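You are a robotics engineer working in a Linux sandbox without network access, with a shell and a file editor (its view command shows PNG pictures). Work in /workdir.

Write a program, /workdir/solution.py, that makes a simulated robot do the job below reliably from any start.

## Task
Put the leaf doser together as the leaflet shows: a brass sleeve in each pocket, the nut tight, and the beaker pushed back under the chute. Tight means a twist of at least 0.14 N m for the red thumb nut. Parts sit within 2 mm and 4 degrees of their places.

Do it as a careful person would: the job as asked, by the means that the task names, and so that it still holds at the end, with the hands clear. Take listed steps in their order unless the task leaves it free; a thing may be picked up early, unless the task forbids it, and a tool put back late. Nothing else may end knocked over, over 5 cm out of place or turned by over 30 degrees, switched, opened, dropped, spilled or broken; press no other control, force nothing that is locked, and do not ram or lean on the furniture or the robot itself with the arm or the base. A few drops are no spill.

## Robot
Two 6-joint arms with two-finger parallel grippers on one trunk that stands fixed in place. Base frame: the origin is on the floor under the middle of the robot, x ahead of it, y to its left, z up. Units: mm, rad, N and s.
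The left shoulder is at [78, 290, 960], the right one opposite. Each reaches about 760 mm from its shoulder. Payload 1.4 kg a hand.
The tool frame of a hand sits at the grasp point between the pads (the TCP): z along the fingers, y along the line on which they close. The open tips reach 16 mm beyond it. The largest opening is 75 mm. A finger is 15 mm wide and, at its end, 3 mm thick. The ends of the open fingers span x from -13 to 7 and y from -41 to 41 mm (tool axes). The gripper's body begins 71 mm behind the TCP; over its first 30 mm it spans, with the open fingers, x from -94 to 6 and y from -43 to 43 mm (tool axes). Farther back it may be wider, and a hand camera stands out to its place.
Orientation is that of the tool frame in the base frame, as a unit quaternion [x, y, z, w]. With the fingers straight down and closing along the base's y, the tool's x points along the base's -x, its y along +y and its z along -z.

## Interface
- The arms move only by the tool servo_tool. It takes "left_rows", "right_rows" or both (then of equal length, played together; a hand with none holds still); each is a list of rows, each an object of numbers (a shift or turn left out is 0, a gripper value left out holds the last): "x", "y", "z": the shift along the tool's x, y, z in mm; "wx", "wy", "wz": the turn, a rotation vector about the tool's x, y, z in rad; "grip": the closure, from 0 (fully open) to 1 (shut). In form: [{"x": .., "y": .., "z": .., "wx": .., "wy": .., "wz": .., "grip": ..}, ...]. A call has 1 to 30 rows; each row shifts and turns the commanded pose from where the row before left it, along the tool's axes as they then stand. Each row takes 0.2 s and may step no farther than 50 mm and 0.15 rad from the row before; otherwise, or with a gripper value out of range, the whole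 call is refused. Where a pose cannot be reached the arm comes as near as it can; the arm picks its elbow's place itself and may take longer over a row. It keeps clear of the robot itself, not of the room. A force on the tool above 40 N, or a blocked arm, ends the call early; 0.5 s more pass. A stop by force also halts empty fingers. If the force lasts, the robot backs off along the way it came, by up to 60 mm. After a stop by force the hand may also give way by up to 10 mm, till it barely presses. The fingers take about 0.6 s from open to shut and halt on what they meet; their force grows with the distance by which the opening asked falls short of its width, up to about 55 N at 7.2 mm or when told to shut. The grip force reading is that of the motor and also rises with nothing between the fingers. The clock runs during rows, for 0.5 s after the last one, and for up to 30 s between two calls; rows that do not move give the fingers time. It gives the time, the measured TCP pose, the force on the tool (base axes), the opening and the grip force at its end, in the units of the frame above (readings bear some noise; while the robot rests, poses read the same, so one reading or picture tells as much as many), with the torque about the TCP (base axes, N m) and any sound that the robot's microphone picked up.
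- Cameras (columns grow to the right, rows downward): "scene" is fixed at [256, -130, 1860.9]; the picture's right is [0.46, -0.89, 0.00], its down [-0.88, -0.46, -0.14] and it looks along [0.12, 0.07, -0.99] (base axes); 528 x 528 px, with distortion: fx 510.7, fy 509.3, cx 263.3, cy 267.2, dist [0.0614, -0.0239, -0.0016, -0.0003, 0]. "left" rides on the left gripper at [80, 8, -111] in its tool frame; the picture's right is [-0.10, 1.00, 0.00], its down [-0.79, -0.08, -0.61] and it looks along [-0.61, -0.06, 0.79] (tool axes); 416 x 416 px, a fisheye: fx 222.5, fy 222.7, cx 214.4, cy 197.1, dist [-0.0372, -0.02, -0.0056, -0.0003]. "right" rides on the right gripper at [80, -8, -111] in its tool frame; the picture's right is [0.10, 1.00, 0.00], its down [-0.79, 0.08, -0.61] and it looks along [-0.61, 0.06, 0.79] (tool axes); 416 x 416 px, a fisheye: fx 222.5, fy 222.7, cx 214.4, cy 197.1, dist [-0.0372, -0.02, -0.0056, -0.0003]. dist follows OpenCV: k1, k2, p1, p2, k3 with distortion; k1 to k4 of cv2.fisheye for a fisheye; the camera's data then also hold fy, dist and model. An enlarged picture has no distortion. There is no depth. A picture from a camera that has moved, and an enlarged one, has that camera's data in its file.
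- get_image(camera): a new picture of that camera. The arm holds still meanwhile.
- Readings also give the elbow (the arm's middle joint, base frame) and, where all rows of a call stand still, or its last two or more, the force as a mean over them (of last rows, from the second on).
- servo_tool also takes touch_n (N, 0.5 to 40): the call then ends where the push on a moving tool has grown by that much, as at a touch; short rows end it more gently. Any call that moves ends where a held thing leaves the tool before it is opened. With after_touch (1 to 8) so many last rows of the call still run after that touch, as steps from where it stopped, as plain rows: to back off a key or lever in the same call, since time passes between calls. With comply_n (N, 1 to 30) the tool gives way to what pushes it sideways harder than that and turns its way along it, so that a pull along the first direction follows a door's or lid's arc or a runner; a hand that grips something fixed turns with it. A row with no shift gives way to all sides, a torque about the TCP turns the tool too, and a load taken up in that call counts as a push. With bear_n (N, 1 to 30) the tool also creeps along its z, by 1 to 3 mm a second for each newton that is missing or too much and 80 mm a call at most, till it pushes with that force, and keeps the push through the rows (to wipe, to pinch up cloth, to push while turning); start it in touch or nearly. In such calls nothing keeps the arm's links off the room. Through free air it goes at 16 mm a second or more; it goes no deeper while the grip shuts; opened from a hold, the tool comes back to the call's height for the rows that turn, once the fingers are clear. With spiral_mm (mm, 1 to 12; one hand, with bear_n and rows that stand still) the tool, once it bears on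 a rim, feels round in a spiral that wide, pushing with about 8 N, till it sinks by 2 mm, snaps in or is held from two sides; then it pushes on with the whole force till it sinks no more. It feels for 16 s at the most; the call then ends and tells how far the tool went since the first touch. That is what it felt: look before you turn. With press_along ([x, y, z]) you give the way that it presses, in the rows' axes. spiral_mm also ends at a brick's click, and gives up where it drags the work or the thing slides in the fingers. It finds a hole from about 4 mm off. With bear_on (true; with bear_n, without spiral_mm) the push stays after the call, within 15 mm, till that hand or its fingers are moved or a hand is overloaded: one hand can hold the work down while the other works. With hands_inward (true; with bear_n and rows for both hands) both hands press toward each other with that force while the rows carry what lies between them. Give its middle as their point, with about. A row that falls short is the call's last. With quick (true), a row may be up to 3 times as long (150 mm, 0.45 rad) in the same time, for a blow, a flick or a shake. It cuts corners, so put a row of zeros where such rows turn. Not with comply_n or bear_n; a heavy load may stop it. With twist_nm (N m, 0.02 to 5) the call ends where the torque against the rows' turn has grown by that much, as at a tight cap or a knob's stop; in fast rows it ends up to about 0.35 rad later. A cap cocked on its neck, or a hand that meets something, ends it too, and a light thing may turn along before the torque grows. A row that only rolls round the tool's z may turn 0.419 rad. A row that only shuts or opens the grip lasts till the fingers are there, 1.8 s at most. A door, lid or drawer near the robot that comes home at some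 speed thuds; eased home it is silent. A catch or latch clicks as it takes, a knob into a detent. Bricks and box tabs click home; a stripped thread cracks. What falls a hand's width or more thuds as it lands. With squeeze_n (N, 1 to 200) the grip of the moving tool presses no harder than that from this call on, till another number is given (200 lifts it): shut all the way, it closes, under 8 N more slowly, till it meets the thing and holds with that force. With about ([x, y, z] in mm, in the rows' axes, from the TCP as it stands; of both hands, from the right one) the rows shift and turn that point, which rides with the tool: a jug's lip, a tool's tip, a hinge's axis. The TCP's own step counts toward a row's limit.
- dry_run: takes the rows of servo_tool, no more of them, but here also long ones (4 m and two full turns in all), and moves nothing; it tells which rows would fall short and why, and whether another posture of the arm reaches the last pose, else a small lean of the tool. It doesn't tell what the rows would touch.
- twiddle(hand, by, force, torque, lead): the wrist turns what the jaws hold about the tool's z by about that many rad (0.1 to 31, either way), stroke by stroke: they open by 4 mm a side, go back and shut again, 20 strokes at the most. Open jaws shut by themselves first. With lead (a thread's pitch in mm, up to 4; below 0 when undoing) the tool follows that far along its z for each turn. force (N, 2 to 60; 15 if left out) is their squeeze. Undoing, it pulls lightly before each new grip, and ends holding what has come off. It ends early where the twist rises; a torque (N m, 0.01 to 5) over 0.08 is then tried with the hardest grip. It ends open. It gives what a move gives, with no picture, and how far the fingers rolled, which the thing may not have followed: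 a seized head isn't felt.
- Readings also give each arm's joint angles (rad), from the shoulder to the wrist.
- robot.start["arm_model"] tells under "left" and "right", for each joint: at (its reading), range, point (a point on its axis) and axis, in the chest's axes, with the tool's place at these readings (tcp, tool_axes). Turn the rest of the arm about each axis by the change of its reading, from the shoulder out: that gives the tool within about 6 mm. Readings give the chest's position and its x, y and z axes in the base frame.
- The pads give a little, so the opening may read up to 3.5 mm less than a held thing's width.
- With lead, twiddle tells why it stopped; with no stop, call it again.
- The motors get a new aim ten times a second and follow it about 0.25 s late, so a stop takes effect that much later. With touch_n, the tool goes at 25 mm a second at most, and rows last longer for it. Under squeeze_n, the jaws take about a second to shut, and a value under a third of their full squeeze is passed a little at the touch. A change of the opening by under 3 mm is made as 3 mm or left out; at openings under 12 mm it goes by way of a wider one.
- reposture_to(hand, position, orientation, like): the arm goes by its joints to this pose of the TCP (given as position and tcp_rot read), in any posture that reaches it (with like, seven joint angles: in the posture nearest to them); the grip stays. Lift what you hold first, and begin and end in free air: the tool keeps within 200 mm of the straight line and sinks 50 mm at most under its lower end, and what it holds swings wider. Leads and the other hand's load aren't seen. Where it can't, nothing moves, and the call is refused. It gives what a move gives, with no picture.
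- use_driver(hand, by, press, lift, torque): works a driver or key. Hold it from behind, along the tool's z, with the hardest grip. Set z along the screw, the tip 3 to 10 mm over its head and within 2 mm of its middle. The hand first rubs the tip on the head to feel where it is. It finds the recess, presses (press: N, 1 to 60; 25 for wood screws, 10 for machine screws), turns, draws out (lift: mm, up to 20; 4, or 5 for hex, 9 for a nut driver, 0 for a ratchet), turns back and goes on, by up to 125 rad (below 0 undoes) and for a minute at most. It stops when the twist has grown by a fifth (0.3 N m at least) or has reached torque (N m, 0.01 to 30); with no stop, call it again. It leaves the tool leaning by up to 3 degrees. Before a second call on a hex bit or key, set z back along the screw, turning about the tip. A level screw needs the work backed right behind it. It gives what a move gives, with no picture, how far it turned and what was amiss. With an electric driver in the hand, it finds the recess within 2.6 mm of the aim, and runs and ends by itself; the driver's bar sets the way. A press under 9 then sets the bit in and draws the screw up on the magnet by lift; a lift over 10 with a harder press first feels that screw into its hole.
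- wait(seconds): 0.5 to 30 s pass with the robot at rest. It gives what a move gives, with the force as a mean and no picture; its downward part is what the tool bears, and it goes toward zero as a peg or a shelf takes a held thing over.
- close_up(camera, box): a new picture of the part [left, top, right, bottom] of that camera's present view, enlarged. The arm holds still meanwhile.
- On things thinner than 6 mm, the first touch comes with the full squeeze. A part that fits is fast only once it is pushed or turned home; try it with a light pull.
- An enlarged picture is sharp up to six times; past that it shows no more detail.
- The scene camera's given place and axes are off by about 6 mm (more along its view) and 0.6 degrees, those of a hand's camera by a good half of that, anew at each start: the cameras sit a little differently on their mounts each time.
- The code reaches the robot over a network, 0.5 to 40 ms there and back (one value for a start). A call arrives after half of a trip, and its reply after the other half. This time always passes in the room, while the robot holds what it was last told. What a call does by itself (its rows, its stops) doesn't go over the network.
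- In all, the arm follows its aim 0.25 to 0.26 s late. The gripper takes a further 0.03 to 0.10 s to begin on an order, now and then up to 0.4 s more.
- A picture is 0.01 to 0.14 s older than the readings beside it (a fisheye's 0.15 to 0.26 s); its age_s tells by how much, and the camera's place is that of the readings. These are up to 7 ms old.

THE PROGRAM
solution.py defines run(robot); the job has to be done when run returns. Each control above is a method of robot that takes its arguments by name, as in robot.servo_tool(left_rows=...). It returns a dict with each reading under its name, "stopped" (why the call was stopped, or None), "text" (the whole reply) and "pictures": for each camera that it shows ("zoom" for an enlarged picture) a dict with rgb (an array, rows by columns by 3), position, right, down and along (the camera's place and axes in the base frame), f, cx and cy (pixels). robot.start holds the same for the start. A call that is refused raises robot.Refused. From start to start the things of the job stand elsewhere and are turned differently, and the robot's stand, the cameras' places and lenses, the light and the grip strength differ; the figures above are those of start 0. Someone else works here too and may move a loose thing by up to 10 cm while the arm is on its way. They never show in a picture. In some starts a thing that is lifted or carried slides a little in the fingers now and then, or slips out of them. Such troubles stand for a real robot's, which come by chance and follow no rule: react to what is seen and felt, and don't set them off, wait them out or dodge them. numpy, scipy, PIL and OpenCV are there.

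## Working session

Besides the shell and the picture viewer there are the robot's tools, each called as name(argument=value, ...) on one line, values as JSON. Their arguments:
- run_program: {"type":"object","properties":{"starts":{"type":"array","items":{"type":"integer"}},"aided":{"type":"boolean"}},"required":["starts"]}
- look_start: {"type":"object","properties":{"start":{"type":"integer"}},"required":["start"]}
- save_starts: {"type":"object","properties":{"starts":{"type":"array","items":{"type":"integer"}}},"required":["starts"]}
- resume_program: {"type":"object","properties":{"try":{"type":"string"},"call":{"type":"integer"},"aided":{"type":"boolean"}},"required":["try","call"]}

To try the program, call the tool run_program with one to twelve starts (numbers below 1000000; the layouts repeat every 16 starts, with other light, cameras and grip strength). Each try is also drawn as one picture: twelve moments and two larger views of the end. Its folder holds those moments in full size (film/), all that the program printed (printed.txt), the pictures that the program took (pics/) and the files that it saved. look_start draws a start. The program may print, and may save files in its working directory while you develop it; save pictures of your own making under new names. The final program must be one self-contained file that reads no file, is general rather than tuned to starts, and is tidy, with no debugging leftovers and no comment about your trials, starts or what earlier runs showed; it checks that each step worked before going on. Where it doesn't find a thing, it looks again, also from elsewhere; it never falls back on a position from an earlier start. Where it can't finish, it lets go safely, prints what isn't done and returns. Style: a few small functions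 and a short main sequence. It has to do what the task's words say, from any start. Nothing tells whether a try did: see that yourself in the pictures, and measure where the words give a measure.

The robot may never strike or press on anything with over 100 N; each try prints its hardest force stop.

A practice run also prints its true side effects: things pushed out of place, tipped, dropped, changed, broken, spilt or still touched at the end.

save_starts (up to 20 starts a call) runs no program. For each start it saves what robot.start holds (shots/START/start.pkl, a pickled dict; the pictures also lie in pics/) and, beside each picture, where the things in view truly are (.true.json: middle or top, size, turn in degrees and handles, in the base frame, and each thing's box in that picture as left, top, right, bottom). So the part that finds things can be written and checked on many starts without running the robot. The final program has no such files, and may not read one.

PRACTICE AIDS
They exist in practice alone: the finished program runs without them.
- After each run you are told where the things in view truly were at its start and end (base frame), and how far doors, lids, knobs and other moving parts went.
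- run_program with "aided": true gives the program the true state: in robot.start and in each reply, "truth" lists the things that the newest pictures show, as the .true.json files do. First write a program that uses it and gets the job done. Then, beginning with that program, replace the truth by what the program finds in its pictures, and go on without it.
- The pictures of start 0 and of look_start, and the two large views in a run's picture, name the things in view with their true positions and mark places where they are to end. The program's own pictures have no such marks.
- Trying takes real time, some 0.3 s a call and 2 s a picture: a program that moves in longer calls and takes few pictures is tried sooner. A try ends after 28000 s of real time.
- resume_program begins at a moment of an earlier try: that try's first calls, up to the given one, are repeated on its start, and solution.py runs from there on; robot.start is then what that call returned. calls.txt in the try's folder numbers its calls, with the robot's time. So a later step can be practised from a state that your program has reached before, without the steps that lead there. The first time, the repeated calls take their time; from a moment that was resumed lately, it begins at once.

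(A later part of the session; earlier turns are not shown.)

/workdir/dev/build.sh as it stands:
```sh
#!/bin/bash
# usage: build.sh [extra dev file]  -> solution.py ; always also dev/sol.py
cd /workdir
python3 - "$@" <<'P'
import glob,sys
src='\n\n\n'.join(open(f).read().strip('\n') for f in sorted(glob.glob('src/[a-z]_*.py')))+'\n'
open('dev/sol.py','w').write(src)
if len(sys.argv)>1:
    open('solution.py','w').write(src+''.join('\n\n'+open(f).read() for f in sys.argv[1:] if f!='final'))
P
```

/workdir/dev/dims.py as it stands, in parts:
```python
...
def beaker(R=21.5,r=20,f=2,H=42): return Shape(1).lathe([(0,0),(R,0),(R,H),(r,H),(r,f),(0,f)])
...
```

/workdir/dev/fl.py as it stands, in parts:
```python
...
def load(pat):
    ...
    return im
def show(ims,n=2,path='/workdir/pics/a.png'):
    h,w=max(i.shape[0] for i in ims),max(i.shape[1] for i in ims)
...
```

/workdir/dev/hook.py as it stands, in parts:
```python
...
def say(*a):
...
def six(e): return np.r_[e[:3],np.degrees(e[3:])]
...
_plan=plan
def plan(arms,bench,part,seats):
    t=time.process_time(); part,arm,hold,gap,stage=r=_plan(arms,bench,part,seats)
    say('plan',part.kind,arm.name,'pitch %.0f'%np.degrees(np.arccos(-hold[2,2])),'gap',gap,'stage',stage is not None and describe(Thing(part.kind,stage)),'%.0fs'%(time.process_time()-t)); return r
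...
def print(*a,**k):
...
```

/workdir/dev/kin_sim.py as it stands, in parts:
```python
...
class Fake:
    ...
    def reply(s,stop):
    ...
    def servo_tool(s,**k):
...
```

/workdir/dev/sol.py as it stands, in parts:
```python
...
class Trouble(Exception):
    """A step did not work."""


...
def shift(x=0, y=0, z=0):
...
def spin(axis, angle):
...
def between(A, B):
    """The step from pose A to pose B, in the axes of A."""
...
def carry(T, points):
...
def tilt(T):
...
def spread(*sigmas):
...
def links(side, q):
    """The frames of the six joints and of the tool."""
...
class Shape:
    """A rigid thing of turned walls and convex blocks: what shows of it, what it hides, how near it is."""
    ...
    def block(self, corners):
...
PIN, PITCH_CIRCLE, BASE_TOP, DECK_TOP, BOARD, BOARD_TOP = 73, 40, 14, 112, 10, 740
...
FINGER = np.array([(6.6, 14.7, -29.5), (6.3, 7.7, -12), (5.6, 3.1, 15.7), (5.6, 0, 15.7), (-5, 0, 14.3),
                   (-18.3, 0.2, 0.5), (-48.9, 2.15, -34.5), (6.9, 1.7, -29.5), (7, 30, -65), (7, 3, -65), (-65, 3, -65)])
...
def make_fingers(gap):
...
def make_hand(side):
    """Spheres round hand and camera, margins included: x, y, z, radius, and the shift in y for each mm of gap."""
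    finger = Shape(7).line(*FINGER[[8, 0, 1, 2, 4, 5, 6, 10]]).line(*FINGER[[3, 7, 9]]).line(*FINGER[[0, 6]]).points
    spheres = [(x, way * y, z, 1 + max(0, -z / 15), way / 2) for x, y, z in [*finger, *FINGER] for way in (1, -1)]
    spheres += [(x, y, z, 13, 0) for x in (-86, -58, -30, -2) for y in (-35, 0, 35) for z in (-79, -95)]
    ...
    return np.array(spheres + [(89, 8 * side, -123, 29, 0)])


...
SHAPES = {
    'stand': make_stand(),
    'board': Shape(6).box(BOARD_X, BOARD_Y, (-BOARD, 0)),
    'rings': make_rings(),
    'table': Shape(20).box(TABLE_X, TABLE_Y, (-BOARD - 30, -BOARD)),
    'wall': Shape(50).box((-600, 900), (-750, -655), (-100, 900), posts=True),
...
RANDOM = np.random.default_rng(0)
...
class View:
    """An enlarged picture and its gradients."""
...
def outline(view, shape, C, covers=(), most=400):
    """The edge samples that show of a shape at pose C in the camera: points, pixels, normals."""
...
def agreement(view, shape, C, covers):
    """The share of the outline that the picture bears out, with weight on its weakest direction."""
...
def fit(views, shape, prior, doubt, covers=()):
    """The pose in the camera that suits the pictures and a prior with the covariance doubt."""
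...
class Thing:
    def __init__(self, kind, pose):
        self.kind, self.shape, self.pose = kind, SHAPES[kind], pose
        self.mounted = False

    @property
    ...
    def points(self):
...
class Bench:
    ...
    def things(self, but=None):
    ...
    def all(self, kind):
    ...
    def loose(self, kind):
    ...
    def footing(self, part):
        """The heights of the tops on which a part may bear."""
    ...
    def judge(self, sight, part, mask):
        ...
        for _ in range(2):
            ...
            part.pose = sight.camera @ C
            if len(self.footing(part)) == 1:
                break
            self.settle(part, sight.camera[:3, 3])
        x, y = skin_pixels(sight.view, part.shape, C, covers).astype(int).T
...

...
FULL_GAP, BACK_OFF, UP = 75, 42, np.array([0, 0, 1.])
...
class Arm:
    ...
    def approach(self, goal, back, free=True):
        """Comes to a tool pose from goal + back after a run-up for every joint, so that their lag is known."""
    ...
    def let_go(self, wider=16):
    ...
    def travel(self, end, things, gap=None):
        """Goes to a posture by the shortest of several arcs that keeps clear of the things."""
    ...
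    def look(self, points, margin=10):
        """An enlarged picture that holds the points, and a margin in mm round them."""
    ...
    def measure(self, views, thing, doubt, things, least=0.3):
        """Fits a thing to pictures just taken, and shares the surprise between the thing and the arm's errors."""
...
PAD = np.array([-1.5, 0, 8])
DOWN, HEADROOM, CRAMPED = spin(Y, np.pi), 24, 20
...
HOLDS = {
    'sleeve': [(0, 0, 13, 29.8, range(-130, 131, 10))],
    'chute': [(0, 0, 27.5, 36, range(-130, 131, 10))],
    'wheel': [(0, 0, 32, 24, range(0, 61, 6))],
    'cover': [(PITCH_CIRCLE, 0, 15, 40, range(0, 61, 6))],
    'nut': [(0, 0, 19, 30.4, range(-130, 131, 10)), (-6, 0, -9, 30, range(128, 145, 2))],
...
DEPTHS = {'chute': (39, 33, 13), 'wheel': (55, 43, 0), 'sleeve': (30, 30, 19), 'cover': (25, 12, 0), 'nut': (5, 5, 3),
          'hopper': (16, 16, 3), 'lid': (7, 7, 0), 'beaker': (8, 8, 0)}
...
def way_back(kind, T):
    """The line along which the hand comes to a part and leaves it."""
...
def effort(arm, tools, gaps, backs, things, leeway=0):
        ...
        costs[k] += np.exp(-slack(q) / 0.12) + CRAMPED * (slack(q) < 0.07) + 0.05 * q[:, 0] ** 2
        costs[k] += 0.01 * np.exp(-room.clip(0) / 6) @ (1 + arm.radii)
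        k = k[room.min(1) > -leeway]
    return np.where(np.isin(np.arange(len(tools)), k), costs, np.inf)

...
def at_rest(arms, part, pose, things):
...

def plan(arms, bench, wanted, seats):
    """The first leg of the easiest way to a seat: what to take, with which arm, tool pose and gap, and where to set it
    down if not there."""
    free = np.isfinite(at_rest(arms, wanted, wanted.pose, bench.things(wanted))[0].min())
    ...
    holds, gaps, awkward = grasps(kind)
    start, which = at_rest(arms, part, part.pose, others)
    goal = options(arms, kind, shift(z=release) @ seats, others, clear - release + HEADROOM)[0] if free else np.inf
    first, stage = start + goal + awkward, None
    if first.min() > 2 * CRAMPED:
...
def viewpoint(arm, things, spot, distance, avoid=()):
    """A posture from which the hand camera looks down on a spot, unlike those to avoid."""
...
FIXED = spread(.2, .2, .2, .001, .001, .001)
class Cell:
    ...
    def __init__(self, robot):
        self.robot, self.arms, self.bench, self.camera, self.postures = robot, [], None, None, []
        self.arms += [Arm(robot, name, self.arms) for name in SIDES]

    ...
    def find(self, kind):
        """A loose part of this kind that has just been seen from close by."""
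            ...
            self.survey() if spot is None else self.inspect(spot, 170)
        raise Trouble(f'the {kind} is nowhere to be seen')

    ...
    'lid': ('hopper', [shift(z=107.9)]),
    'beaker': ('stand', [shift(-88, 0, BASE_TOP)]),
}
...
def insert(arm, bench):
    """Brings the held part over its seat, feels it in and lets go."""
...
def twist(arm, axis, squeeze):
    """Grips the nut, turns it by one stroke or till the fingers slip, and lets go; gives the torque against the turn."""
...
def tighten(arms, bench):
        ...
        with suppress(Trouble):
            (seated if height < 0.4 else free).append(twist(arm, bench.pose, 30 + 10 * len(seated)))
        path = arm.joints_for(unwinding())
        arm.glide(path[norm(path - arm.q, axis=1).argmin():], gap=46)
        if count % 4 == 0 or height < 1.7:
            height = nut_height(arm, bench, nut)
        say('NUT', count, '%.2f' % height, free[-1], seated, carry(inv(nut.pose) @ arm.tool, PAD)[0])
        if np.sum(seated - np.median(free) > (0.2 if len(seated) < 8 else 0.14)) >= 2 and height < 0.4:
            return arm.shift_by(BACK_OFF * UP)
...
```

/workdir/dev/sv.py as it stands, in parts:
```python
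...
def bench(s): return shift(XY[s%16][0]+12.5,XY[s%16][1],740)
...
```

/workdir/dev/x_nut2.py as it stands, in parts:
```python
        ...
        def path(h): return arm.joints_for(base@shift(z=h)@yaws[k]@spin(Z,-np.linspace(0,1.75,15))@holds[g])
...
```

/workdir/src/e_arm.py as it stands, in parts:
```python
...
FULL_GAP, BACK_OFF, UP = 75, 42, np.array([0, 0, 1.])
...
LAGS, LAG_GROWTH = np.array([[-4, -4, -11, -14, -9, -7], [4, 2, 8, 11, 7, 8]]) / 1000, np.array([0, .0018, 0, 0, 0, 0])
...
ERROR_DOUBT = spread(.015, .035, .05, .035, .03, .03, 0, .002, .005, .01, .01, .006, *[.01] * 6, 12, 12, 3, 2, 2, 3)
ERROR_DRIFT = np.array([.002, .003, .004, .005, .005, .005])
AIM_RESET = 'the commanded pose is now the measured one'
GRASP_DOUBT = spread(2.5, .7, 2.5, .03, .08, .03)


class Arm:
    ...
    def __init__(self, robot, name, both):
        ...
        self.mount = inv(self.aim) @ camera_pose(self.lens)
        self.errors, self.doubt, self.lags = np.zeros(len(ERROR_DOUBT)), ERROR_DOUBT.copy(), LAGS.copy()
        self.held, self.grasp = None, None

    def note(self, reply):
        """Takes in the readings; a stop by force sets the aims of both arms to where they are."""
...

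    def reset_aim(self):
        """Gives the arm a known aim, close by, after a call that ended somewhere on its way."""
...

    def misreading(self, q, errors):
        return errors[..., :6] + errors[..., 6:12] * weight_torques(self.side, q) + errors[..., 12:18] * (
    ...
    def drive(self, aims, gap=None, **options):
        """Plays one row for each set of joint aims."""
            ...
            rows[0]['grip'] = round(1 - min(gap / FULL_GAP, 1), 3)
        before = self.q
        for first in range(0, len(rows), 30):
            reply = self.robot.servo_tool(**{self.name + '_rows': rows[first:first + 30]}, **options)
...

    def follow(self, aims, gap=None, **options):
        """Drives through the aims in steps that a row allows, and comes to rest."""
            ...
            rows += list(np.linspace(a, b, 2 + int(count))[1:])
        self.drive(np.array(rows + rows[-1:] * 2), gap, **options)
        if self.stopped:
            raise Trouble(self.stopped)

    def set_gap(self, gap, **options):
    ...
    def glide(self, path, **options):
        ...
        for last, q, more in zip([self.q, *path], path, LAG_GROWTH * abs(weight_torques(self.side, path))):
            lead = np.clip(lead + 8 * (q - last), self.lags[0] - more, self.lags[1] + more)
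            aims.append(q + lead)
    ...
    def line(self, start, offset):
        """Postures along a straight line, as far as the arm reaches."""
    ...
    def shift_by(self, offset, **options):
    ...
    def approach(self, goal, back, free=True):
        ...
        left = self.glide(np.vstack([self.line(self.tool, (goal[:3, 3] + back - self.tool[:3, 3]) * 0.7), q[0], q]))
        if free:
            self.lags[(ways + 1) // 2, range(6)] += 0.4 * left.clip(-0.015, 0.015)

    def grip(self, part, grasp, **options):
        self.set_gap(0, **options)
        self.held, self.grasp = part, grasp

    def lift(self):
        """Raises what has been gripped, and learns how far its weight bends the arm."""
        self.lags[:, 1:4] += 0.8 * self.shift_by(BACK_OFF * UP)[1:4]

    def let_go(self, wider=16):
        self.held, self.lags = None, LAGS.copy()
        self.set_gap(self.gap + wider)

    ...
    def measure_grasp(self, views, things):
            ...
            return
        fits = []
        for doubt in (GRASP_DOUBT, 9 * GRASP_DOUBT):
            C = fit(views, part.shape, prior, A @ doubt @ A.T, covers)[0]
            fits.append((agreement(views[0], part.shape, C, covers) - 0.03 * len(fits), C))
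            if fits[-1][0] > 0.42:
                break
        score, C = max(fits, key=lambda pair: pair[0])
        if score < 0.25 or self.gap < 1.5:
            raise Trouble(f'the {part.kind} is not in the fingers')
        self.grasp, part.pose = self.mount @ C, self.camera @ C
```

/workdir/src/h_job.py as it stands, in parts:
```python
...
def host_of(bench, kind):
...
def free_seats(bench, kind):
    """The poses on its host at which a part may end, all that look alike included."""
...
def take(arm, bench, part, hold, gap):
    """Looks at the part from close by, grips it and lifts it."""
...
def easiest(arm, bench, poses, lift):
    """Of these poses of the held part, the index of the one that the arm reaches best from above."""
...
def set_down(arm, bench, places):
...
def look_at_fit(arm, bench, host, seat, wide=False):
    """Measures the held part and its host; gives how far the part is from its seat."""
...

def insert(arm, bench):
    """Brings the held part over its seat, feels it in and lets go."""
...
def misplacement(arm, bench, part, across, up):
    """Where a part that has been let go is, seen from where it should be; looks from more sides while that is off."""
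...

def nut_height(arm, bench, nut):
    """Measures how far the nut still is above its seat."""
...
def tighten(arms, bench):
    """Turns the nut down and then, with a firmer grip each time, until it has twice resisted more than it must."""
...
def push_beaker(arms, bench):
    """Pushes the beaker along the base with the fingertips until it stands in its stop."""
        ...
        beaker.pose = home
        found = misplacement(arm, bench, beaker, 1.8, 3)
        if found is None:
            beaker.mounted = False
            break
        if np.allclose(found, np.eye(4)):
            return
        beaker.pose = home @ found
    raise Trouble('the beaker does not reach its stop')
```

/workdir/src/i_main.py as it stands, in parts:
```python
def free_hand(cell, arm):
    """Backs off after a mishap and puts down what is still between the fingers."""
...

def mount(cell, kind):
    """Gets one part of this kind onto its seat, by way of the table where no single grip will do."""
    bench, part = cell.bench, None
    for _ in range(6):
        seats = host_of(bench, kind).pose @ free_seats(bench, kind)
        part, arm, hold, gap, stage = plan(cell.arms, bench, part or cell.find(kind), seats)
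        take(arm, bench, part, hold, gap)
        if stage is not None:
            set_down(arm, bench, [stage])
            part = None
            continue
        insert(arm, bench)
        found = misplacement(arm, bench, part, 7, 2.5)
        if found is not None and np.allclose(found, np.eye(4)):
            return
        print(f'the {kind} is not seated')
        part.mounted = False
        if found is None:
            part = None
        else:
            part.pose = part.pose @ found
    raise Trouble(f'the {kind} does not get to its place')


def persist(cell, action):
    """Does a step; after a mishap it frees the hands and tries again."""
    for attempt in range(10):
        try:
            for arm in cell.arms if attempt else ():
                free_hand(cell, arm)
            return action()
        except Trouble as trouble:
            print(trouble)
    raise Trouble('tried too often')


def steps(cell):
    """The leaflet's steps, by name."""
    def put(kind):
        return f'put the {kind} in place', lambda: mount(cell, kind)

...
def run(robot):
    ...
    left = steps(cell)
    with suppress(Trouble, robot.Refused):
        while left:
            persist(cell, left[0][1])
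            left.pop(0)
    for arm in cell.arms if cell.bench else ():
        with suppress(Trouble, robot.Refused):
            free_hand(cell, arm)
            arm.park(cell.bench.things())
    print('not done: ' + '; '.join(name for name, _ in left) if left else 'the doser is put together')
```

```bash
cd /workdir && export OMP_NUM_THREADS=1 && cat > /tmp/e.py <<'E'
import sys; sys.path.insert(0,'dev'); from ed import sub
# B
sub('d','''            if len(self.footing(part)) == 1:
                break
''','''            tops = self.footing(part)
            if len(tops) == 1:
                part.pose = shift(z=tops[0] - part.points[:, Z].min()) @ part.pose
                break
''')
# C
old=open('src/e_arm.py').read()
a=old.index('    def reset_aim'); b=old.index('    def misreading')
sub('e',old[a:b],'''    def aim_at(self, T):
        """Gives the arm a known aim close by, if it will take it."""
        with suppress(self.robot.Refused):
            self.note(self.robot.reposture_to(
                hand=self.name, position=T[:3, 3].tolist(), like=self.reply[self.name + '_joint angles'],
                orientation=Rotation.from_matrix(T[:3, :3]).as_quat().tolist()))
            self.aim = self.aim if self.stopped else T
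            return True

''')
a=old.index('        before = self.q\n'); b=old.index('    def follow')
sub('e',old[a:b],'''        before, reply = self.q, self.robot.servo_tool(**{self.name + '_rows': rows}, **options)
        for arm in self.both:
            arm.note(reply)
        self.doubt[:6, :6] += np.diag(ERROR_DRIFT ** 2 * (abs(self.q - before) + 0.1))
        if self.stopped or 'out of reach' in reply['text'] and not self.aim_at(self.aim):
            if AIM_RESET not in (self.stopped or ''):
                any(self.aim_at(shift(x, 0, z) @ links(self.side, self.q)[-1]) for x, z in product((0, 12, -12), (8, 25)))
            raise Trouble(reply['stopped'] or 'the arm fell short')

''')
sub('e','''        self.drive(np.array(rows + rows[-1:] * 2), gap, **options)
        if self.stopped:
            raise Trouble(self.stopped)
''','''        rows = np.array(rows + rows[-1:] * 2)
        for first in range(0, len(rows), 30):
            self.drive(rows[first:first + 30], gap, **options)
''')
# lags
sub('e','''        self.errors, self.doubt, self.lags = np.zeros(len(ERROR_DOUBT)), ERROR_DOUBT.copy(), LAGS.copy()
''','''        self.errors, self.doubt, self.sag = np.zeros(len(ERROR_DOUBT)), ERROR_DOUBT.copy(), np.zeros(6)
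''')
sub('e','''self.lags[0] - more, self.lags[1] + more)''','''self.sag + LAGS[0] - more, self.sag + LAGS[1] + more)''')
sub('e','''        if free:
            self.lags[(ways + 1) // 2, range(6)] += 0.4 * left.clip(-0.015, 0.015)
''','''        if free and norm((self.tool - goal)[:3, 3]) > 10 and norm(self.reply[self.name + '_contact_force']) > 15:
            raise Trouble('something is in the way of the hand')
        self.sag = np.clip(self.sag + free * 0.55 * left.clip(-0.03, 0.03), -0.06, 0.06)
''')
sub('e','''        self.held, self.grasp = part, grasp
''','''        self.held, self.grasp, self.sag = part, grasp, np.zeros(6)
''')
sub('e','''        self.lags[:, 1:4] += 0.8 * self.shift_by(BACK_OFF * UP)[1:4]
''','''        self.sag[1:4] = 0.7 * self.shift_by(BACK_OFF * UP)[1:4]
''')
sub('e','''        self.held, self.lags = None, LAGS.copy()
''','''        self.held, self.sag = None, np.zeros(6)
''')
# E
a=old.index('        fits = []\n'); 
sub('e',old[a:],'''        fits = []
        for turn, doubt in [(0, GRASP_DOUBT)] + [(turn, SLIDE_DOUBT) for turn in (0, .3, -.3, .6, -.6)]:
            prior = inv(self.mount) @ shift(*PAD) @ spin(Y, turn) @ shift(*-PAD) @ self.grasp
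            C = fit(views, part.shape, prior, A @ doubt @ A.T, covers)[0]
            fits.append((agreement(views[0], part.shape, C, covers) - 0.04 * bool(fits) - 0.04 * abs(turn), C))
            if fits[0][0] > 0.42:
                break
        score, C = max(fits, key=lambda pair: pair[0])
        if score < 0.25 or self.gap < 1.5:
            raise Trouble(f'the {part.kind} is not in the fingers')
        self.grasp, part.pose = self.mount @ C, self.camera @ C
''')
sub('e','''GRASP_DOUBT = spread(2.5, .7, 2.5, .03, .08, .03)
''','''GRASP_DOUBT, SLIDE_DOUBT = spread(2.5, .7, 2.5, .03, .08, .03), spread(6, .7, 6, .03, .12, .03)
''')
# H
sub('b','''    finger = Shape(7).line(*FINGER[[8, 0, 1, 2, 4, 5, 6, 10]]).line(*FINGER[[3, 7, 9]]).line(*FINGER[[0, 6]]).points
''','''    finger = Shape(7).line(*FINGER[[8, 0, 1, 2, 4, 5]], (-94, 3, -71)).line(*FINGER[[3, 7, 9]]).line(*FINGER[[0, 6]]).points
''')
sub('h',"shift(-88, 0, BASE_TOP)","shift(-97, 0, BASE_TOP)")
# J
sub('f','''        costs[k] += 0.01 * np.exp(-room.clip(0) / 6) @ (1 + arm.radii)
        k = k[room.min(1) > -leeway]
''','''        costs[k] += 0.01 * np.exp(-room.clip(0) / 6) @ (1 + arm.radii) + CRAMPED * (room.min(1) < 0)
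        k = k[(room + 0.2 * arm.radii).min(1) > -leeway]
''')
# F
sub('h','''twist(arm, bench.pose, 30 + 10 * len(seated)))''','''twist(arm, bench.pose, 30 + 10 * max(0, len(seated) - 4)))''')
sub('h','''(seated if height < 0.4 else free)''','''(seated if height < 1 else free)''')
sub('h','''(0.2 if len(seated) < 8 else 0.14)) >= 2 and height < 0.4:''','''(0.2 if len(seated) < 12 else 0.14)) >= 2 and height < 1:''')
sub('h','''height < 1.7:''','''height < 2.3:''')
E
python3 /tmp/e.py && dev/build.sh && grep -h NUT runs/030_start50/log.txt | tail -12 | cut -c1-150
```

```text
321 NUT 20 2.20 0.07 [] [-0.4  0.9 24.8]
325 NUT 21 2.20 0.08 [] [-0.6  0.3 23.7]
329 NUT 22 2.20 0.07 [] [-1.   0.8 24.1]
333 NUT 23 2.20 0.08 [] [-1.3  1.2 23.9]
338 NUT 24 1.21 0.07 [] [-0.4  0.4 25.1]
343 NUT 25 0.96 0.08 [] [-0.4  1.4 25.1]
348 NUT 26 0.76 0.06 [] [-0.4  0.4 24. ]
353 NUT 27 0.64 0.07 [] [-1.   1.  24.4]
358 NUT 28 0.58 0.07 [] [-0.2  1.  25.5]
363 NUT 29 0.35 0.05 [] [-0.2  0.1 25. ]
368 NUT 30 0.30 0.05 [0.29] [-0.5  1.1 23.8]
373 NUT 31 0.29 0.05 [0.29, 0.29] [-1.2  0.3 23. ]
```

```bash
cd /workdir && export OMP_NUM_THREADS=1 && cat > /tmp/e.py <<'E'
import sys; sys.path.insert(0,'dev'); from ed import sub
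old=open('src/h_job.py').read()
a=old.index('def insert'); b=old.index('def nut_height')
sub('h',old[a:b],'''def carry_over(arm, bench):
    """Carries the held part to high above the free seat that the arm reaches best; gives that seat."""
    kind = arm.held.kind
    host, seats, (clear, _, release) = host_of(bench, kind), free_seats(bench, kind), DEPTHS[kind]
    seat = seats[easiest(arm, bench, shift(z=release + 4) @ host.pose @ seats, clear - release - 8 + HEADROOM)]
    arm.travel(arm.line(shift(z=clear) @ host.pose @ seat @ inv(arm.grasp), BACK_OFF * UP)[-1], bench.things())
    return seat


def insert(arm, bench, seat):
    """Lowers the held part, feels it in and lets go."""
    part, host = arm.held, host_of(bench, arm.held.kind)
    clear, entry, release = DEPTHS[part.kind]

    def come_to(height, free, aside=(0, 0)):
        goal = shift(*aside, height) @ host.pose @ seat @ inv(arm.grasp)
        arm.approach(goal, min(clear + BACK_OFF - height, BACK_OFF) * UP, free)
    come_to(clear + 14, free=True)
    say('HIGH', look_at_fit(arm, bench, host, seat, wide=True))
    for attempt in range(12):
        come_to(entry + 7, free=True)
        if not attempt:
            say('HOVER', look_at_fit(arm, bench, host, seat))
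        come_to(max(entry - 9, release - 3), False, 0.7 * np.sqrt(max(attempt - 1, 0)) * spin(Z, 2.4 * attempt)[:2, X])
        offset = look_at_fit(arm, bench, host, seat)
        say('PROBE', offset)
        if not max(entry - 4, release + 2) < offset[Z] < entry + 11:
            break
    if offset[Z] > max(entry - 4, release + 2):
        raise Trouble(f'the {part.kind} does not go in')
    if offset[Z] > release + 2:
        arm.shift_by((release - 4 - offset[Z]) * UP)
        say('DOWN', arm.reply[arm.name + '_contact_force'])
    arm.let_go()
    arm.shift_by(way_back(part.kind, arm.tool))


def is_seated(arm, bench, part, across, up):
    """Whether a part that has been let go is where it should be; if not, it is placed where it was last seen."""
    host, seat, postures = host_of(bench, part.kind), Thing(part.kind, part.pose), [arm.q]
    others, pose = bench.things(part), None
    for count in range(4):
        if count:
            postures.append(viewpoint(arm, bench.things(), seat.middle, 220, postures))
            with suppress(Trouble):
                arm.travel(postures[-1], bench.things(), FULL_GAP)
        views, seen = [arm.look(seat.points, 35)], Thing(part.kind, seat.pose)
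        arm.measure(views, Thing(host.kind, host.pose), FIXED, bench.things(host))
        if arm.measure(views, seen, seen.doubt(2, 5, .03, .03), others):
            pose, off = seen.pose, seen.middle - seat.middle
            say('END', six(between(seat.pose, pose)))
            if norm(off[:2]) < across and off[Z] < up and tilt(inv(seat.pose) @ pose) < 0.06:
                return True
    part.pose, part.seen = seat.pose if pose is None else pose, pose is not None
    print(f'the {part.kind} is not in its place')
    return False


''')
sub('h','''        found = misplacement(arm, bench, beaker, 1.8, 3)
        if found is None:
            beaker.mounted = False
            break
        if np.allclose(found, np.eye(4)):
            return
        beaker.pose = home @ found
    raise''','''        if is_seated(arm, bench, beaker, 1.8, 3):
            return
        if not beaker.seen:
            beaker.mounted = False
            break
    raise''')
sub('d','''        self.mounted = False
''','''        self.mounted, self.seen = False, True
''')
old=open('src/i_main.py').read()
a=old.index('def mount'); b=old.index('def run')
sub('i',old[a:b],'''def mount(cell, kind):
    """Gets one part of this kind onto its seat, by way of the table where no single grip will do."""
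    bench, part = cell.bench, None
    for _ in range(6):
        host = host_of(bench, kind)
        part = part if part and part.kind == kind and part.seen else cell.find(kind)
        part, arm, hold, gap, stage = plan(cell.arms, bench, part, host.pose @ free_seats(bench, kind), cell.mishaps)
        take(arm, bench, part, hold, gap)
        if stage is not None:
            set_down(arm, bench, [stage])
            part.seen = False
            continue
        seat = carry_over(arm, bench)
        try:
            insert(arm, bench, seat)
        except Trouble as trouble:
            if arm.held and arm.gap > 1.5:
                raise
            print(trouble)
            free_hand(cell, arm)
        part.pose = host.pose @ seat
        part.mounted = is_seated(arm, bench, part, 7, 2.5)
        if part.mounted:
            return
        cell.mishaps += 1
    raise Trouble(f'the {kind} does not get to its place')


def persist(cell, action):
    """Does a step; after a mishap it frees the hands and tries again."""
    cell.mishaps = 0
    while cell.mishaps < 10:
        try:
            for arm in cell.arms if cell.mishaps else ():
                free_hand(cell, arm)
            return action()
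        except Trouble as trouble:
            print(trouble)
            cell.mishaps += 1
    raise Hopeless('that went wrong too often')


def steps(cell):
    """The leaflet's steps, by name."""
    def put(kind):
        return f'put the {kind} in place', lambda: mount(cell, kind)

    def push_back():
        if cell.bench.loose('beaker') or not cell.bench.all('beaker'):
            mount(cell, 'beaker')
        push_beaker(cell.arms, cell.bench)
    return [('find the bench', cell.get_ready), *map(put, ['chute', 'wheel', *['sleeve'] * 5, 'cover', 'nut']),
            ('tighten the nut', lambda: tighten(cell.arms, cell.bench)), *map(put, ['hopper', 'lid']),
            ('push the beaker back', push_back)]


''')
sub('i','''    with suppress(Trouble, robot.Refused):
        while left:
            persist(cell, left[0][1])
            left.pop(0)
''','''    try:
        while left:
            persist(cell, left[0][1])
            left.pop(0)
    except (Hopeless, robot.Refused) as reason:
        print(reason)
''')
sub('a','''    """A step did not work."""
''','''    """A step did not work, but may at another try."""


class Hopeless(Exception):
    """Another try would not help."""
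''')
sub('g',"raise Trouble(f'the {kind} is nowhere","raise Hopeless(f'the {kind} is nowhere")
sub('g','''        self.robot, self.arms, self.bench, self.camera, self.postures = robot, [], None, None, []
''','''        self.robot, self.arms, self.postures, self.mishaps = robot, [], [], 0
        self.bench, self.camera = None, None
''')
sub('f','''def plan(arms, bench, wanted, seats):
    """The first leg of the easiest way to a seat: what to take, with which arm, tool pose and gap, and where to set it
    down if not there."""''','''def plan(arms, bench, wanted, seats, mishaps):
    """The first leg of the easiest way to a seat: what to take, with which arm, tool pose and gap, and where to set it
    down if not there. The more mishaps there have been, the more the choice varies."""''')
sub('f','''    start, which = at_rest(arms, part, part.pose, others)
''','''    start, which = at_rest(arms, part, part.pose, others)
    start += RANDOM.uniform(0, 1.5 * max(0, mishaps - 1), start.shape)
''')
E
python3 /tmp/e.py && sed -i 's/def plan(arms,bench,part,seats):/def plan(arms,bench,part,seats,m):/; s/_plan(arms,bench,part,seats)/_plan(arms,bench,part,seats,m)/' dev/hook.py dev/kin_sim.py && dev/build.sh && sed -n 60,100p dev/kin_sim.py
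```

```text
        B.parts.append(Thing(kind,P))
    return B
def disturb(B,part,lie):
    for _ in range(200):
        T=rests(part.kind); T=T[rng.integers(len(T))] if lie else shift(-part.middle[0],-part.middle[1],-part.points[:,2].min())@part.pose if tilt(part.pose)<.05 or tilt(part.pose)>1.1 else T[0]
        p=part.middle+np.r_[rng.uniform(-90,90,2),0]; new=Thing(part.kind,shift(*p[:2],B.level(p)[0])@T); P=new.points
        if len(set(B.level(P)))==1 and B.level(p)[0] in (730,740) and all(o.distance(P).min()>3 for o in B.things(part) if o.kind not in TOPS): part.pose=new.pose; return
for n in map(int,sys.argv[1:]):
    R=Fake(pickle.load(open(f'/workdir/shots/{n}/start.pkl','rb'))); s0=pickle.load(open(f'/workdir/shots/{n}/start.pkl','rb'))
    R2=type('R',(),{'start':s0}); cell=Cell(R); cell.bench=B=world(n); LOG.clear(); t=time.process_time()
    for a in cell.arms: a.mount=Arm(R2,a.name,[]).mount; a.park([])
    if MOVE:
        for p in B.parts: disturb(B,p,rng.random()<MOVE-1)
    for kind in ['chute','wheel']+['sleeve']*5+['cover','nut','hopper','lid','beaker']:
        try:
            persist(cell,lambda:mount(cell,kind))
            if kind=='nut': tighten(cell.arms,B)
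            if kind=='beaker': push_beaker(cell.arms,B)
        except Trouble as e:
            p=(B.loose(kind) or B.all(kind))[0]; print('  FAIL',kind,e,(inv(B.pose)@p.pose)[:3,3],p.pose[:3,2]); p.pose=(host_of(B,kind).pose@free_seats(B,kind))[0] if not p.mounted else p.pose; p.mounted=True
            for a in cell.arms: a.held=None
    for a in cell.arms: a.park(B.things())
    print(n,'calls',R.n,'cpu %.0f'%(time.process_time()-t),' '.join(LOG),flush=True)
```

```bash
cd /workdir && export OMP_NUM_THREADS=1 && python3 - <<'E'
import sys; sys.path.insert(0,'dev'); from ed import sub
sub('i',"part if part and part.kind == kind and part.seen else","part if part and part.seen else")
E
dev/build.sh; sed -i 's/except Trouble as e:/except (Trouble,Hopeless) as e:/' dev/kin_sim.py; (python3 dev/kin_sim.py 0 1 2 3 4 5 6 7 > /tmp/k1.txt 2>&1 &) ; timeout 550 python3 dev/kin_sim.py 8 9 10 11 12 13 14 15 > /tmp/k2.txt 2>&1; sleep 20; cat /tmp/k1.txt /tmp/k2.txt | cut -c1-330
```

```text
0 calls 193 cpu 32 chL40 whL42 slL30 slL40 slL40 slL40 slL30 coR42 nuR40 hoR48 liR50 beR40
1 calls 192 cpu 26 chL30 whL42 slL30 slL40 slL40 slL40 slL60 coR48 nuL40 hoR54 liR55 beR50
2 calls 197 cpu 45 chL30 whL36 slL30 slL30 slL40 slL40 slL60 coR48 nuL40 hoR54 liL55 beR50
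3 calls 188 cpu 32 chL50 whL60 slL50 slL50 slL50 slL50 slL50 coR54 nuR50 hoR54 liR60 beR50
4 calls 206 cpu 54 chL40 whL42 slL40 slL40 slL40 slL60 slL-50>(462,317,t90) slL50 coR48 nuL50 hoR54 liR55 beR50
5 calls 209 cpu 43 chR50 whL54 slL50 slL50 slL50 slR-50 slL-50>(452,367,t90) slL60 coR48 nuR50 hoR54 liR55 beR50
6 calls 196 cpu 30 chL40 whL48 slL40 slL40 slL40 slL40 slL40 coR48 nuR-60 hoR54 liR55 beR50
7 calls 193 cpu 36 chR60 whL48 slL40 slL50 slL50 slL50 slR60 coR48 nuR-60 hoR48 liR55 beR50
8 calls 196 cpu 39 chR40 whL48 slL40 slL40 slL40 slL60 slL60 coR36 nuR40 hoR42 liR50 beR40
9 calls 186 cpu 38 chL60 whL54 slL40 slL50 slL50 slL50 slL60 coR42 nuR40 hoR48 liR55 beR50
10 calls 229 cpu 78 chR50 whL60 slL50 slL60 slL60 slL60 slL40>(495,350,t0) slL60 coR54 hoR42>(599,252,t71) nuR140>(484,-531,t90) nuR70 hoR58 liR65 beR50
11 calls 214 cpu 50 chL40 whL42 slL40 slL40 slL40 slL60 slL-50>(462,317,t90) slL50 coR42 nuR50 hoR90 liL55 beR50
12 calls 198 cpu 29 chL-50 whL42 slL40 slL40 slL40 slL40 slL40 coR48 nuL50 hoR54 liR55 beR50
13 calls 188 cpu 35 chL40 whL48 slL40 slL40 slL40 slL50 slL50 coR42 nuR50 hoR54 liR55 beR50
14 calls 202 cpu 32 chR80 whL48 slL40 slL40 slR40 slL50 slL60 coR36 nuR40 hoR42 liR45 beR40
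15 calls 191 cpu 30 chR40 whL54 slL40 slL50 slL50 slL50 slL50 coR42 nuR40 hoR48 liR55 beR50
```

```bash
cd /workdir && export OMP_NUM_THREADS=1 && cat dev/near.py; ls runs/030_start49/*.pkl; grep -v ' fit ' runs/030_start49/log.txt | awk '$1>=493 && $1<=590' | cut -c1-150 | awk 'NR<12 || NR>44'
```

```text
# near.py RUN STATE side call... : nearest spheres of the model at those calls
import sys; a=sys.argv[1:]
exec(open('/workdir/dev/sol.py').read()); exec(open('/workdir/dev/hook.py').read())
cell,done=thaw('/workdir/runs/%s/state%s.pkl'%(a[0],a[1])); L={n:r for n,_,_,r in pickle.load(open('/workdir/runs/%s/log.pkl'%a[0],'rb'))}
arm=cell.arms[a[2]=='r']; arm.hand=make_hand(arm.side); arm.radii=np.r_[arm.hand[:,3],[48]*3]; B=cell.bench; print('bench',B.pose[:3,3])
for c in map(int,a[3:]):
    arm.note(L[c]); T=arm.tool; print(c,'q',arm.q.round(2).tolist(),'tcp',(inv(B.pose)@T)[:3,3],'z axis',T[:3,2].round(2).tolist(),'gap',arm.gap)
    for t in B.things():
        r=arm.clearances(arm.q[None],arm.gap*np.ones(1),[t])[0]; k=r.argmin()
        if r[k]<22: print('    ',t.kind,'%.1f'%r[k],arm.hand[k] if k<len(arm.hand) else 'forearm %d'%(k-len(arm.hand)))
runs/030_start49/log.pkl
runs/030_start49/start.pkl
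runs/030_start49/state0.pkl
runs/030_start49/state120.pkl
runs/030_start49/state141.pkl
runs/030_start49/state168.pkl
runs/030_start49/state247.pkl
runs/030_start49/state269.pkl
runs/030_start49/state291.pkl
runs/030_start49/state37.pkl
runs/030_start49/state452.pkl
runs/030_start49/state475.pkl
runs/030_start49/state494.pkl
runs/030_start49/state58.pkl
runs/030_start49/state581.pkl
runs/030_start49/state80.pkl
runs/030_start49/state99.pkl
494 END [ 0.2  0.4 -1.3  0.   0.3  0. ]
494 ===== push the beaker back 13 341
496 update 1s beaker [ 333. -188.  757.] tilt 20 az -178 -> beaker [ 324. -187.  749.] tilt 18 az -177 0.59 missing []
496 plan beaker right pitch 40 gap 65.0 stage False 1s
499   app [-0.5 -1.6 -0.2] q [-6.  -0.5 -2.  10.8  1.3 -4.1] F [0.1, 0.1, 1.9]
502 taken 41.4 [ 1.5 -3.   0.2 -0.4  0.7  1.2]
504   app [ 0.3  1.9 -3. ] q [  2.6   8.6   1.6 -15.9  -1.8  -0.6] F [-1.7, 0.0, 1.8]
506 HIGH [-5.   5.8 20.9]
507   app [ 4.4  3.4 12.4] q [  5.3 -24.2   1.4 -12.  -25.9   2.3] F [-3.5, -1.7, 7.0]
508 HOVER [ 5.4  4.6 28.5]
509   app [ 4.2  5.9 23.2] q [ 14.8 -48.    1.2  -0.3 -45.6  10. ] F [-6.8, -3.7, 11.1]
543 PROBE [ 1.9  5.4 20.1]
543 PRINT the beaker does not go in
546   app [-11.3  -3.5 -10. ] q [-25.6  22.3   9.9   4.2  25.  -16.8] F [-5.4, 1.2, 18.8]
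547   app [ 2.5 -6.9  1.5] q [-21.6  -1.6   2.9 -26.9   6.  -16.8] F [-4.4, 2.4, 20.8]
547 SET [ 3.1 -7.  -2.3]
551 update 2s beaker [ 378. -402.  751.] tilt 0 az 0 -> beaker [ 385. -408.  744.] tilt 0 az 141 0.60 missing []
551 plan beaker right pitch 50 gap 65.0 stage False 1s
554   app [-2.7 -0.1 -0.2] q [ 1.2 -2.8  6.7  1.2 -4.1  2.2] F [-0.6, 0.8, 1.7]
555   app [-1.6 -0.4 -0.7] q [ 1.2  2.2  3.7 -2.8 -6.1  2.2] F [0.5, 0.1, 0.4]
558 taken 41.0 [ 1.4 -2.9  2.2  0.2 -0.5  0.3]
560   app [ 0.3  0.5 37.9] q [  34.3  -75.9  -23.    76.5 -107.2  -11.7] F [-15.6, -6.3, 20.2]
562 HIGH [ 4.6 -1.  66.5]
563   app [-0.5 -3.  -6. ] q [-5.3 10.1  7.1 -8.2  5.9  7.6] F [-0.8, 0.4, 1.8]
564 HOVER [-2.1 -4.   6.6]
565   app [1.7 0.9 0.9] q [-2.2  1.1 -6.5  2.7 -1.7 10.4] F [-1.9, -1.6, 3.4]
566 PROBE [ 1.7  0.9 -0.1]
569 END [ 3.9  0.5 -0.4 -0.5  0.3  0. ]
569 push 1 21 0.43115142458682926
572   app [-0.6 -0.2 -2.2] q [ 2.6  8.4 -1.4 -5.3 -6.8  5.9] F [-1.0, -1.9, 1.9]
573 pushed [-12.8  -4.3  -8.3] [-12.6, -4.9, 5.0]
575 END [-2.8  1.  -0.8 -0.2 -0.1 -0. ]
577 END [ 1.   2.6 -1.4  0.7 -0.3 -0. ]
579 END [ 0.7  2.7 -1.1  0.3 -0.1 -0. ]
581 END [ 1.   1.   0.1  0.5 -0.7 -0. ]
584 PRINT DONE
```

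```bash
cd /workdir && export OMP_NUM_THREADS=1 && python3 dev/near.py 030_start49 494 r 504 507 509 560 573 2>&1 | cut -c1-170
```

```text
bench [469.5  28.5 740. ]
504 q [0.94, 0.64, 1.76, 0.26, -0.51, 0.81] tcp [-95.3  -1.5  71.3] z axis [0.63, 0.02, -0.77] gap 41.4
     stand 12.9 [-41.    1.  -20.9   2.4   0.5]
     chute 19.5 [-41.    1.  -20.9   2.4   0.5]
     wheel 12.0 [-61.2   1.8 -40.    3.7   0.5]
     sleeve 20.9 [-61.2   1.8 -40.    3.7   0.5]
     sleeve 20.7 [-61.2  -1.8 -40.    3.7  -0.5]
     cover 7.3 [-71.3   2.2 -49.5   4.3   0.5]
507 q [0.93, 0.64, 1.75, 0.25, -0.53, 0.82] tcp [-86.   -3.9  77.9] z axis [0.66, 0.0, -0.75] gap 41.4
     stand 6.3 [-36.    0.9 -16.2   2.1   0.5]
     chute 12.5 [-36.    0.9 -16.2   2.1   0.5]
     wheel 6.2 [-56.2   1.6 -35.2   3.4   0.5]
     sleeve 15.7 [-56.2   1.6 -35.2   3.4   0.5]
     sleeve 16.2 [-56.2  -1.6 -35.2   3.4  -0.5]
     cover 1.2 [-66.2   2.  -44.8   4.    0.5]
509 q [0.94, 0.65, 1.76, 0.22, -0.55, 0.82] tcp [-86.4  -2.3  72. ] z axis [0.67, -0.0, -0.74] gap 41.4
     stand 6.8 [-41.    1.  -20.9   2.4   0.5]
     chute 13.5 [-41.    1.  -20.9   2.4   0.5]
     wheel 6.5 [-61.2   1.8 -40.    3.7   0.5]
     sleeve 16.1 [-61.2   1.8 -40.    3.7   0.5]
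     sleeve 16.7 [-61.2  -1.8 -40.    3.7  -0.5]
     cover 2.7 [-71.3   2.2 -49.5   4.3   0.5]
560 q [0.98, 0.52, 1.94, -0.05, -0.67, 0.54] tcp [-83.1  -6.7 112.6] z axis [0.81, 0.07, -0.58] gap 40.7
     stand 7.0 [-5.  -0.  14.3  1.  -0.5]
     chute 14.5 [-5.   0.  14.3  1.   0.5]
     wheel 10.5 [-5.  -0.  14.3  1.  -0.5]
     sleeve 17.3 [-7.2 -0.  12.   1.  -0.5]
     cover 11.3 [-30.9  -0.7 -11.4   1.8  -0.5]
573 q [1.02, 0.81, 1.97, -0.43, -0.86, 0.57] tcp [-79.5  -6.2  28.4] z axis [0.89, -0.02, -0.45] gap 16.2
     stand 2.6 [ 5.6  3.1 15.7  1.   0.5]
     board 14.4 [ 5.6  3.1 15.7  1.   0.5]
```

```bash
cd /workdir && grep -h -A3 -E " push [01]" runs/0[23]*/log.txt | grep -E "pushed| push |stand" | cut -c1-140
```

```text
542 ===== push 13 203
542 push 1 19 0.7948633216092321
544   fit r stand 0.49 [-1.5 -3.6 -2.8 -0.5  0.3 -0.2] sd [1.  1.5 1.5 0.3 0.2 0.3] -> [0.6 0.3 0.2 0.1 0.1 0.2]
542 ===== push 13 2
542 push 1 20 0.4032971969186391
544   fit r stand 0.31 [-1.3 -3.3 -2.2 -0.5  0.2 -0.2] sd [1.1 1.7 1.7 0.3 0.2 0.3] -> [0.7 0.9 0.3 0.2 0.2 0.3]
546 pushed [-2.7 -0.8 -8.4] [-7.1, -2.1, 3.8]
483 ===== push 13 204
483 push 0 20 0.37854586077369823
488   fit l stand 0.47 [ 2.  -3.1  2.3 -0.8 -0.1  0.1] sd [2.6 4.5 3.7 0.8 0.5 0.5] -> [1.  0.5 0.3 0.2 0.2 0.3]
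490 pushed [-72.2   0.7  20.3] [0.6, -0.7, -1.5]
499 push 0 21 0.39413201457668856
501   fit l stand 0.23 [ 3.  -7.4  7.8 -1.1 -0.   0.6] sd [5.1 3.2 3.3 0.5 0.9 0.5] -> [0.4 0.8 1.5 0.2 0.3 0.3]
504 pushed [ 86.7  69.4 106.5] [-2.2, 2.9, 5.2]
500 ===== push 13 220
500 push 1 21 0.33278044567715154
502   fit r stand 0.43 [-0.2 -0.9 -0.8  0.   0.2  0. ] sd [1.2 1.8 1.7 0.3 0.2 0.3] -> [0.6 0.5 0.2 0.1 0.1 0.2]
504 pushed [-0.4 -2.6 -4. ] [-6.2, -1.7, 2.0]
578 ===== push 13 249
578 push 0 21 0.33769862657696603
583   fit l stand 0.43 [ 3.5 -1.1  1.  -0.1 -0.1  0.2] sd [2.6 4.  3.8 0.8 0.5 0.5] -> [1.  0.5 0.3 0.2 0.1 0.3]
585 pushed [ 0.5  0.8 -3.5] [-4.7, 1.0, 1.5]
569 push 1 21 0.43115142458682926
571   fit r stand 0.43 [-0.4 -1.5  0.5 -0.3 -0.1 -0.1] sd [0.9 1.6 1.4 0.3 0.2 0.2] -> [0.6 0.6 0.2 0.1 0.1 0.2]
573 pushed [-12.8  -4.3  -8.3] [-12.6, -4.9, 5.0]
465 push 1 21 0.342855650190097
467   fit r stand 0.23 [ 0.6  0.6  1.6  0.2 -0.2 -0. ] sd [1.3 1.9 1.8 0.3 0.3 0.3] -> [0.7 0.8 0.3 0.1 0.1 0.2]
469 pushed [-3.9 -3.3 -7. ] [-6.8, -1.8, 2.9]
470 push 0 21 0.34776341613937156
475   fit l stand 0.54 [ 3.3  0.7  1.1 -0.1 -0.1  0.4] sd [2.7 4.2 4.  0.7 0.5 0.6] -> [1.  0.6 0.3 0.2 0.2 0.3]
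477 pushed [-0.3  1.7 -4. ] [-4.5, 1.8, 2.5]
548 push 0 21 0.35227291385308757
553   fit l stand 0.43 [-0.1 -1.8  3.5 -0.2 -0.2 -0.2] sd [2.8 4.4 3.9 0.7 0.5 0.6] -> [0.9 0.5 0.3 0.2 0.1 0.3]
555 pushed [-2.1 -1.2 -2.5] [-4.3, 0.8, 2.6]
```

```bash
cd /workdir && export OMP_NUM_THREADS=1 && python3 - <<'E'
import sys; sys.path.insert(0,'dev'); from ed import sub
sub('f','''            found.append((T, min(width + 22, FULL_GAP), 0.6 * (pitch - 0.3) ** 2 + 3 * max(0, pitch - 1) + (foot > HOLDS[kind][0][2])))
''','''            awkward = 0.6 * (pitch - (1 if kind == 'beaker' else 0.3)) ** 2 + 3 * max(0, pitch - 1)
            found.append((T, min(width + 22, FULL_GAP), awkward + (foot > HOLDS[kind][0][2])))
''')
E
dev/build.sh; cat > dev/t_slide.py <<'E'
import sys,glob,pickle,time
exec(open('/workdir/dev/sol.py').read()); np.set_printoptions(precision=1,suppress=True,linewidth=200); cv2.setNumThreads(1)
ims=[]
for pat in sys.argv[1:]:
  for f in sorted(glob.glob('/workdir/runs/'+pat.replace(':','/fits/')+'*held*.pkl')):
    d=pickle.load(open(f,'rb')); views=[View(dict(rgb=cv2.imdecode(v['jpg'],1),f=v['f'],cx=v['cx'],cy=v['cy'])) for v in d['views']]
    shape=SHAPES[d['kind']]; covers=[(make_fingers(d['gap']) if k=='fingers' else SHAPES[k],T) for k,T in d['covers']]; mount=d['mount']; grasp=mount@d['prior']; pivot=grasp[:3,:3].T
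    A=np.block([[pivot,np.cross(np.eye(3),carry(inv(grasp),PAD)[0])@pivot],[0*pivot,pivot]]); fits=[]; t=time.time()
    for turn,doubt in [(0,GRASP_DOUBT)]+[(turn,SLIDE_DOUBT) for turn in (0,.3,-.3,.6,-.6)]:
        prior=inv(mount)@shift(*PAD)@spin(Y,turn)@shift(*-PAD)@grasp; C=fit(views,shape,prior,A@doubt@A.T,covers)[0]
        e=between(np.eye(4),shift(*-PAD)@mount@C@inv(grasp)@shift(*PAD)); fits.append((agreement(views[0],shape,C,covers)-.04*bool(fits)-.04*abs(turn),C,np.r_[e[:3],np.degrees(e[3:])]))
    b=max(fits,key=lambda p:p[0]); print(f[14:],np.round([x[0] for x in fits],2).tolist(),b[2],'%.1fs'%(time.time()-t))
    im=views[0].rgb.copy()
    for x,y in outline(views[0],shape,b[1],covers,200)[1]: cv2.circle(im,(int(x),int(y)),1,(0,255,0),-1)
    ims.append(cv2.resize(im,(380,380)))
cv2.imwrite('/workdir/pics/a.png',np.hstack(ims[:5])[...,::-1])
E
python3 dev/t_slide.py 030_start58:176 030_start58:178 028_start2:086 028_start2:095
```

```text
030_start58/fits/176_074_l_held_sleeve.pkl [0.3, 0.59, 0.41, 0.62, 0.51, 0.6] [ -3.9   0.   10.8  -0.1 -22.7   0.2] 0.9s
030_start58/fits/178_077_l_held_sleeve.pkl [0.36, 0.32, 0.3, 0.42, 0.11, 0.4] [ -1.5  -0.5   0.2   0.9 -25.1  -1.6] 0.7s
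028_start2/fits/086_034_r_held_cover.pkl [0.35, 0.31, 0.2, 0.16, 0.07, 0.11] [-0.1 -0.  -0.  -0.1 -0.1  0. ] 0.9s
028_start2/fits/095_040_r_held_cover.pkl [0.35, 0.31, 0.29, 0.3, 0.02, 0.08] [-0.2  0.   0.2 -0.1 -0.1  0.1] 1.4s
```

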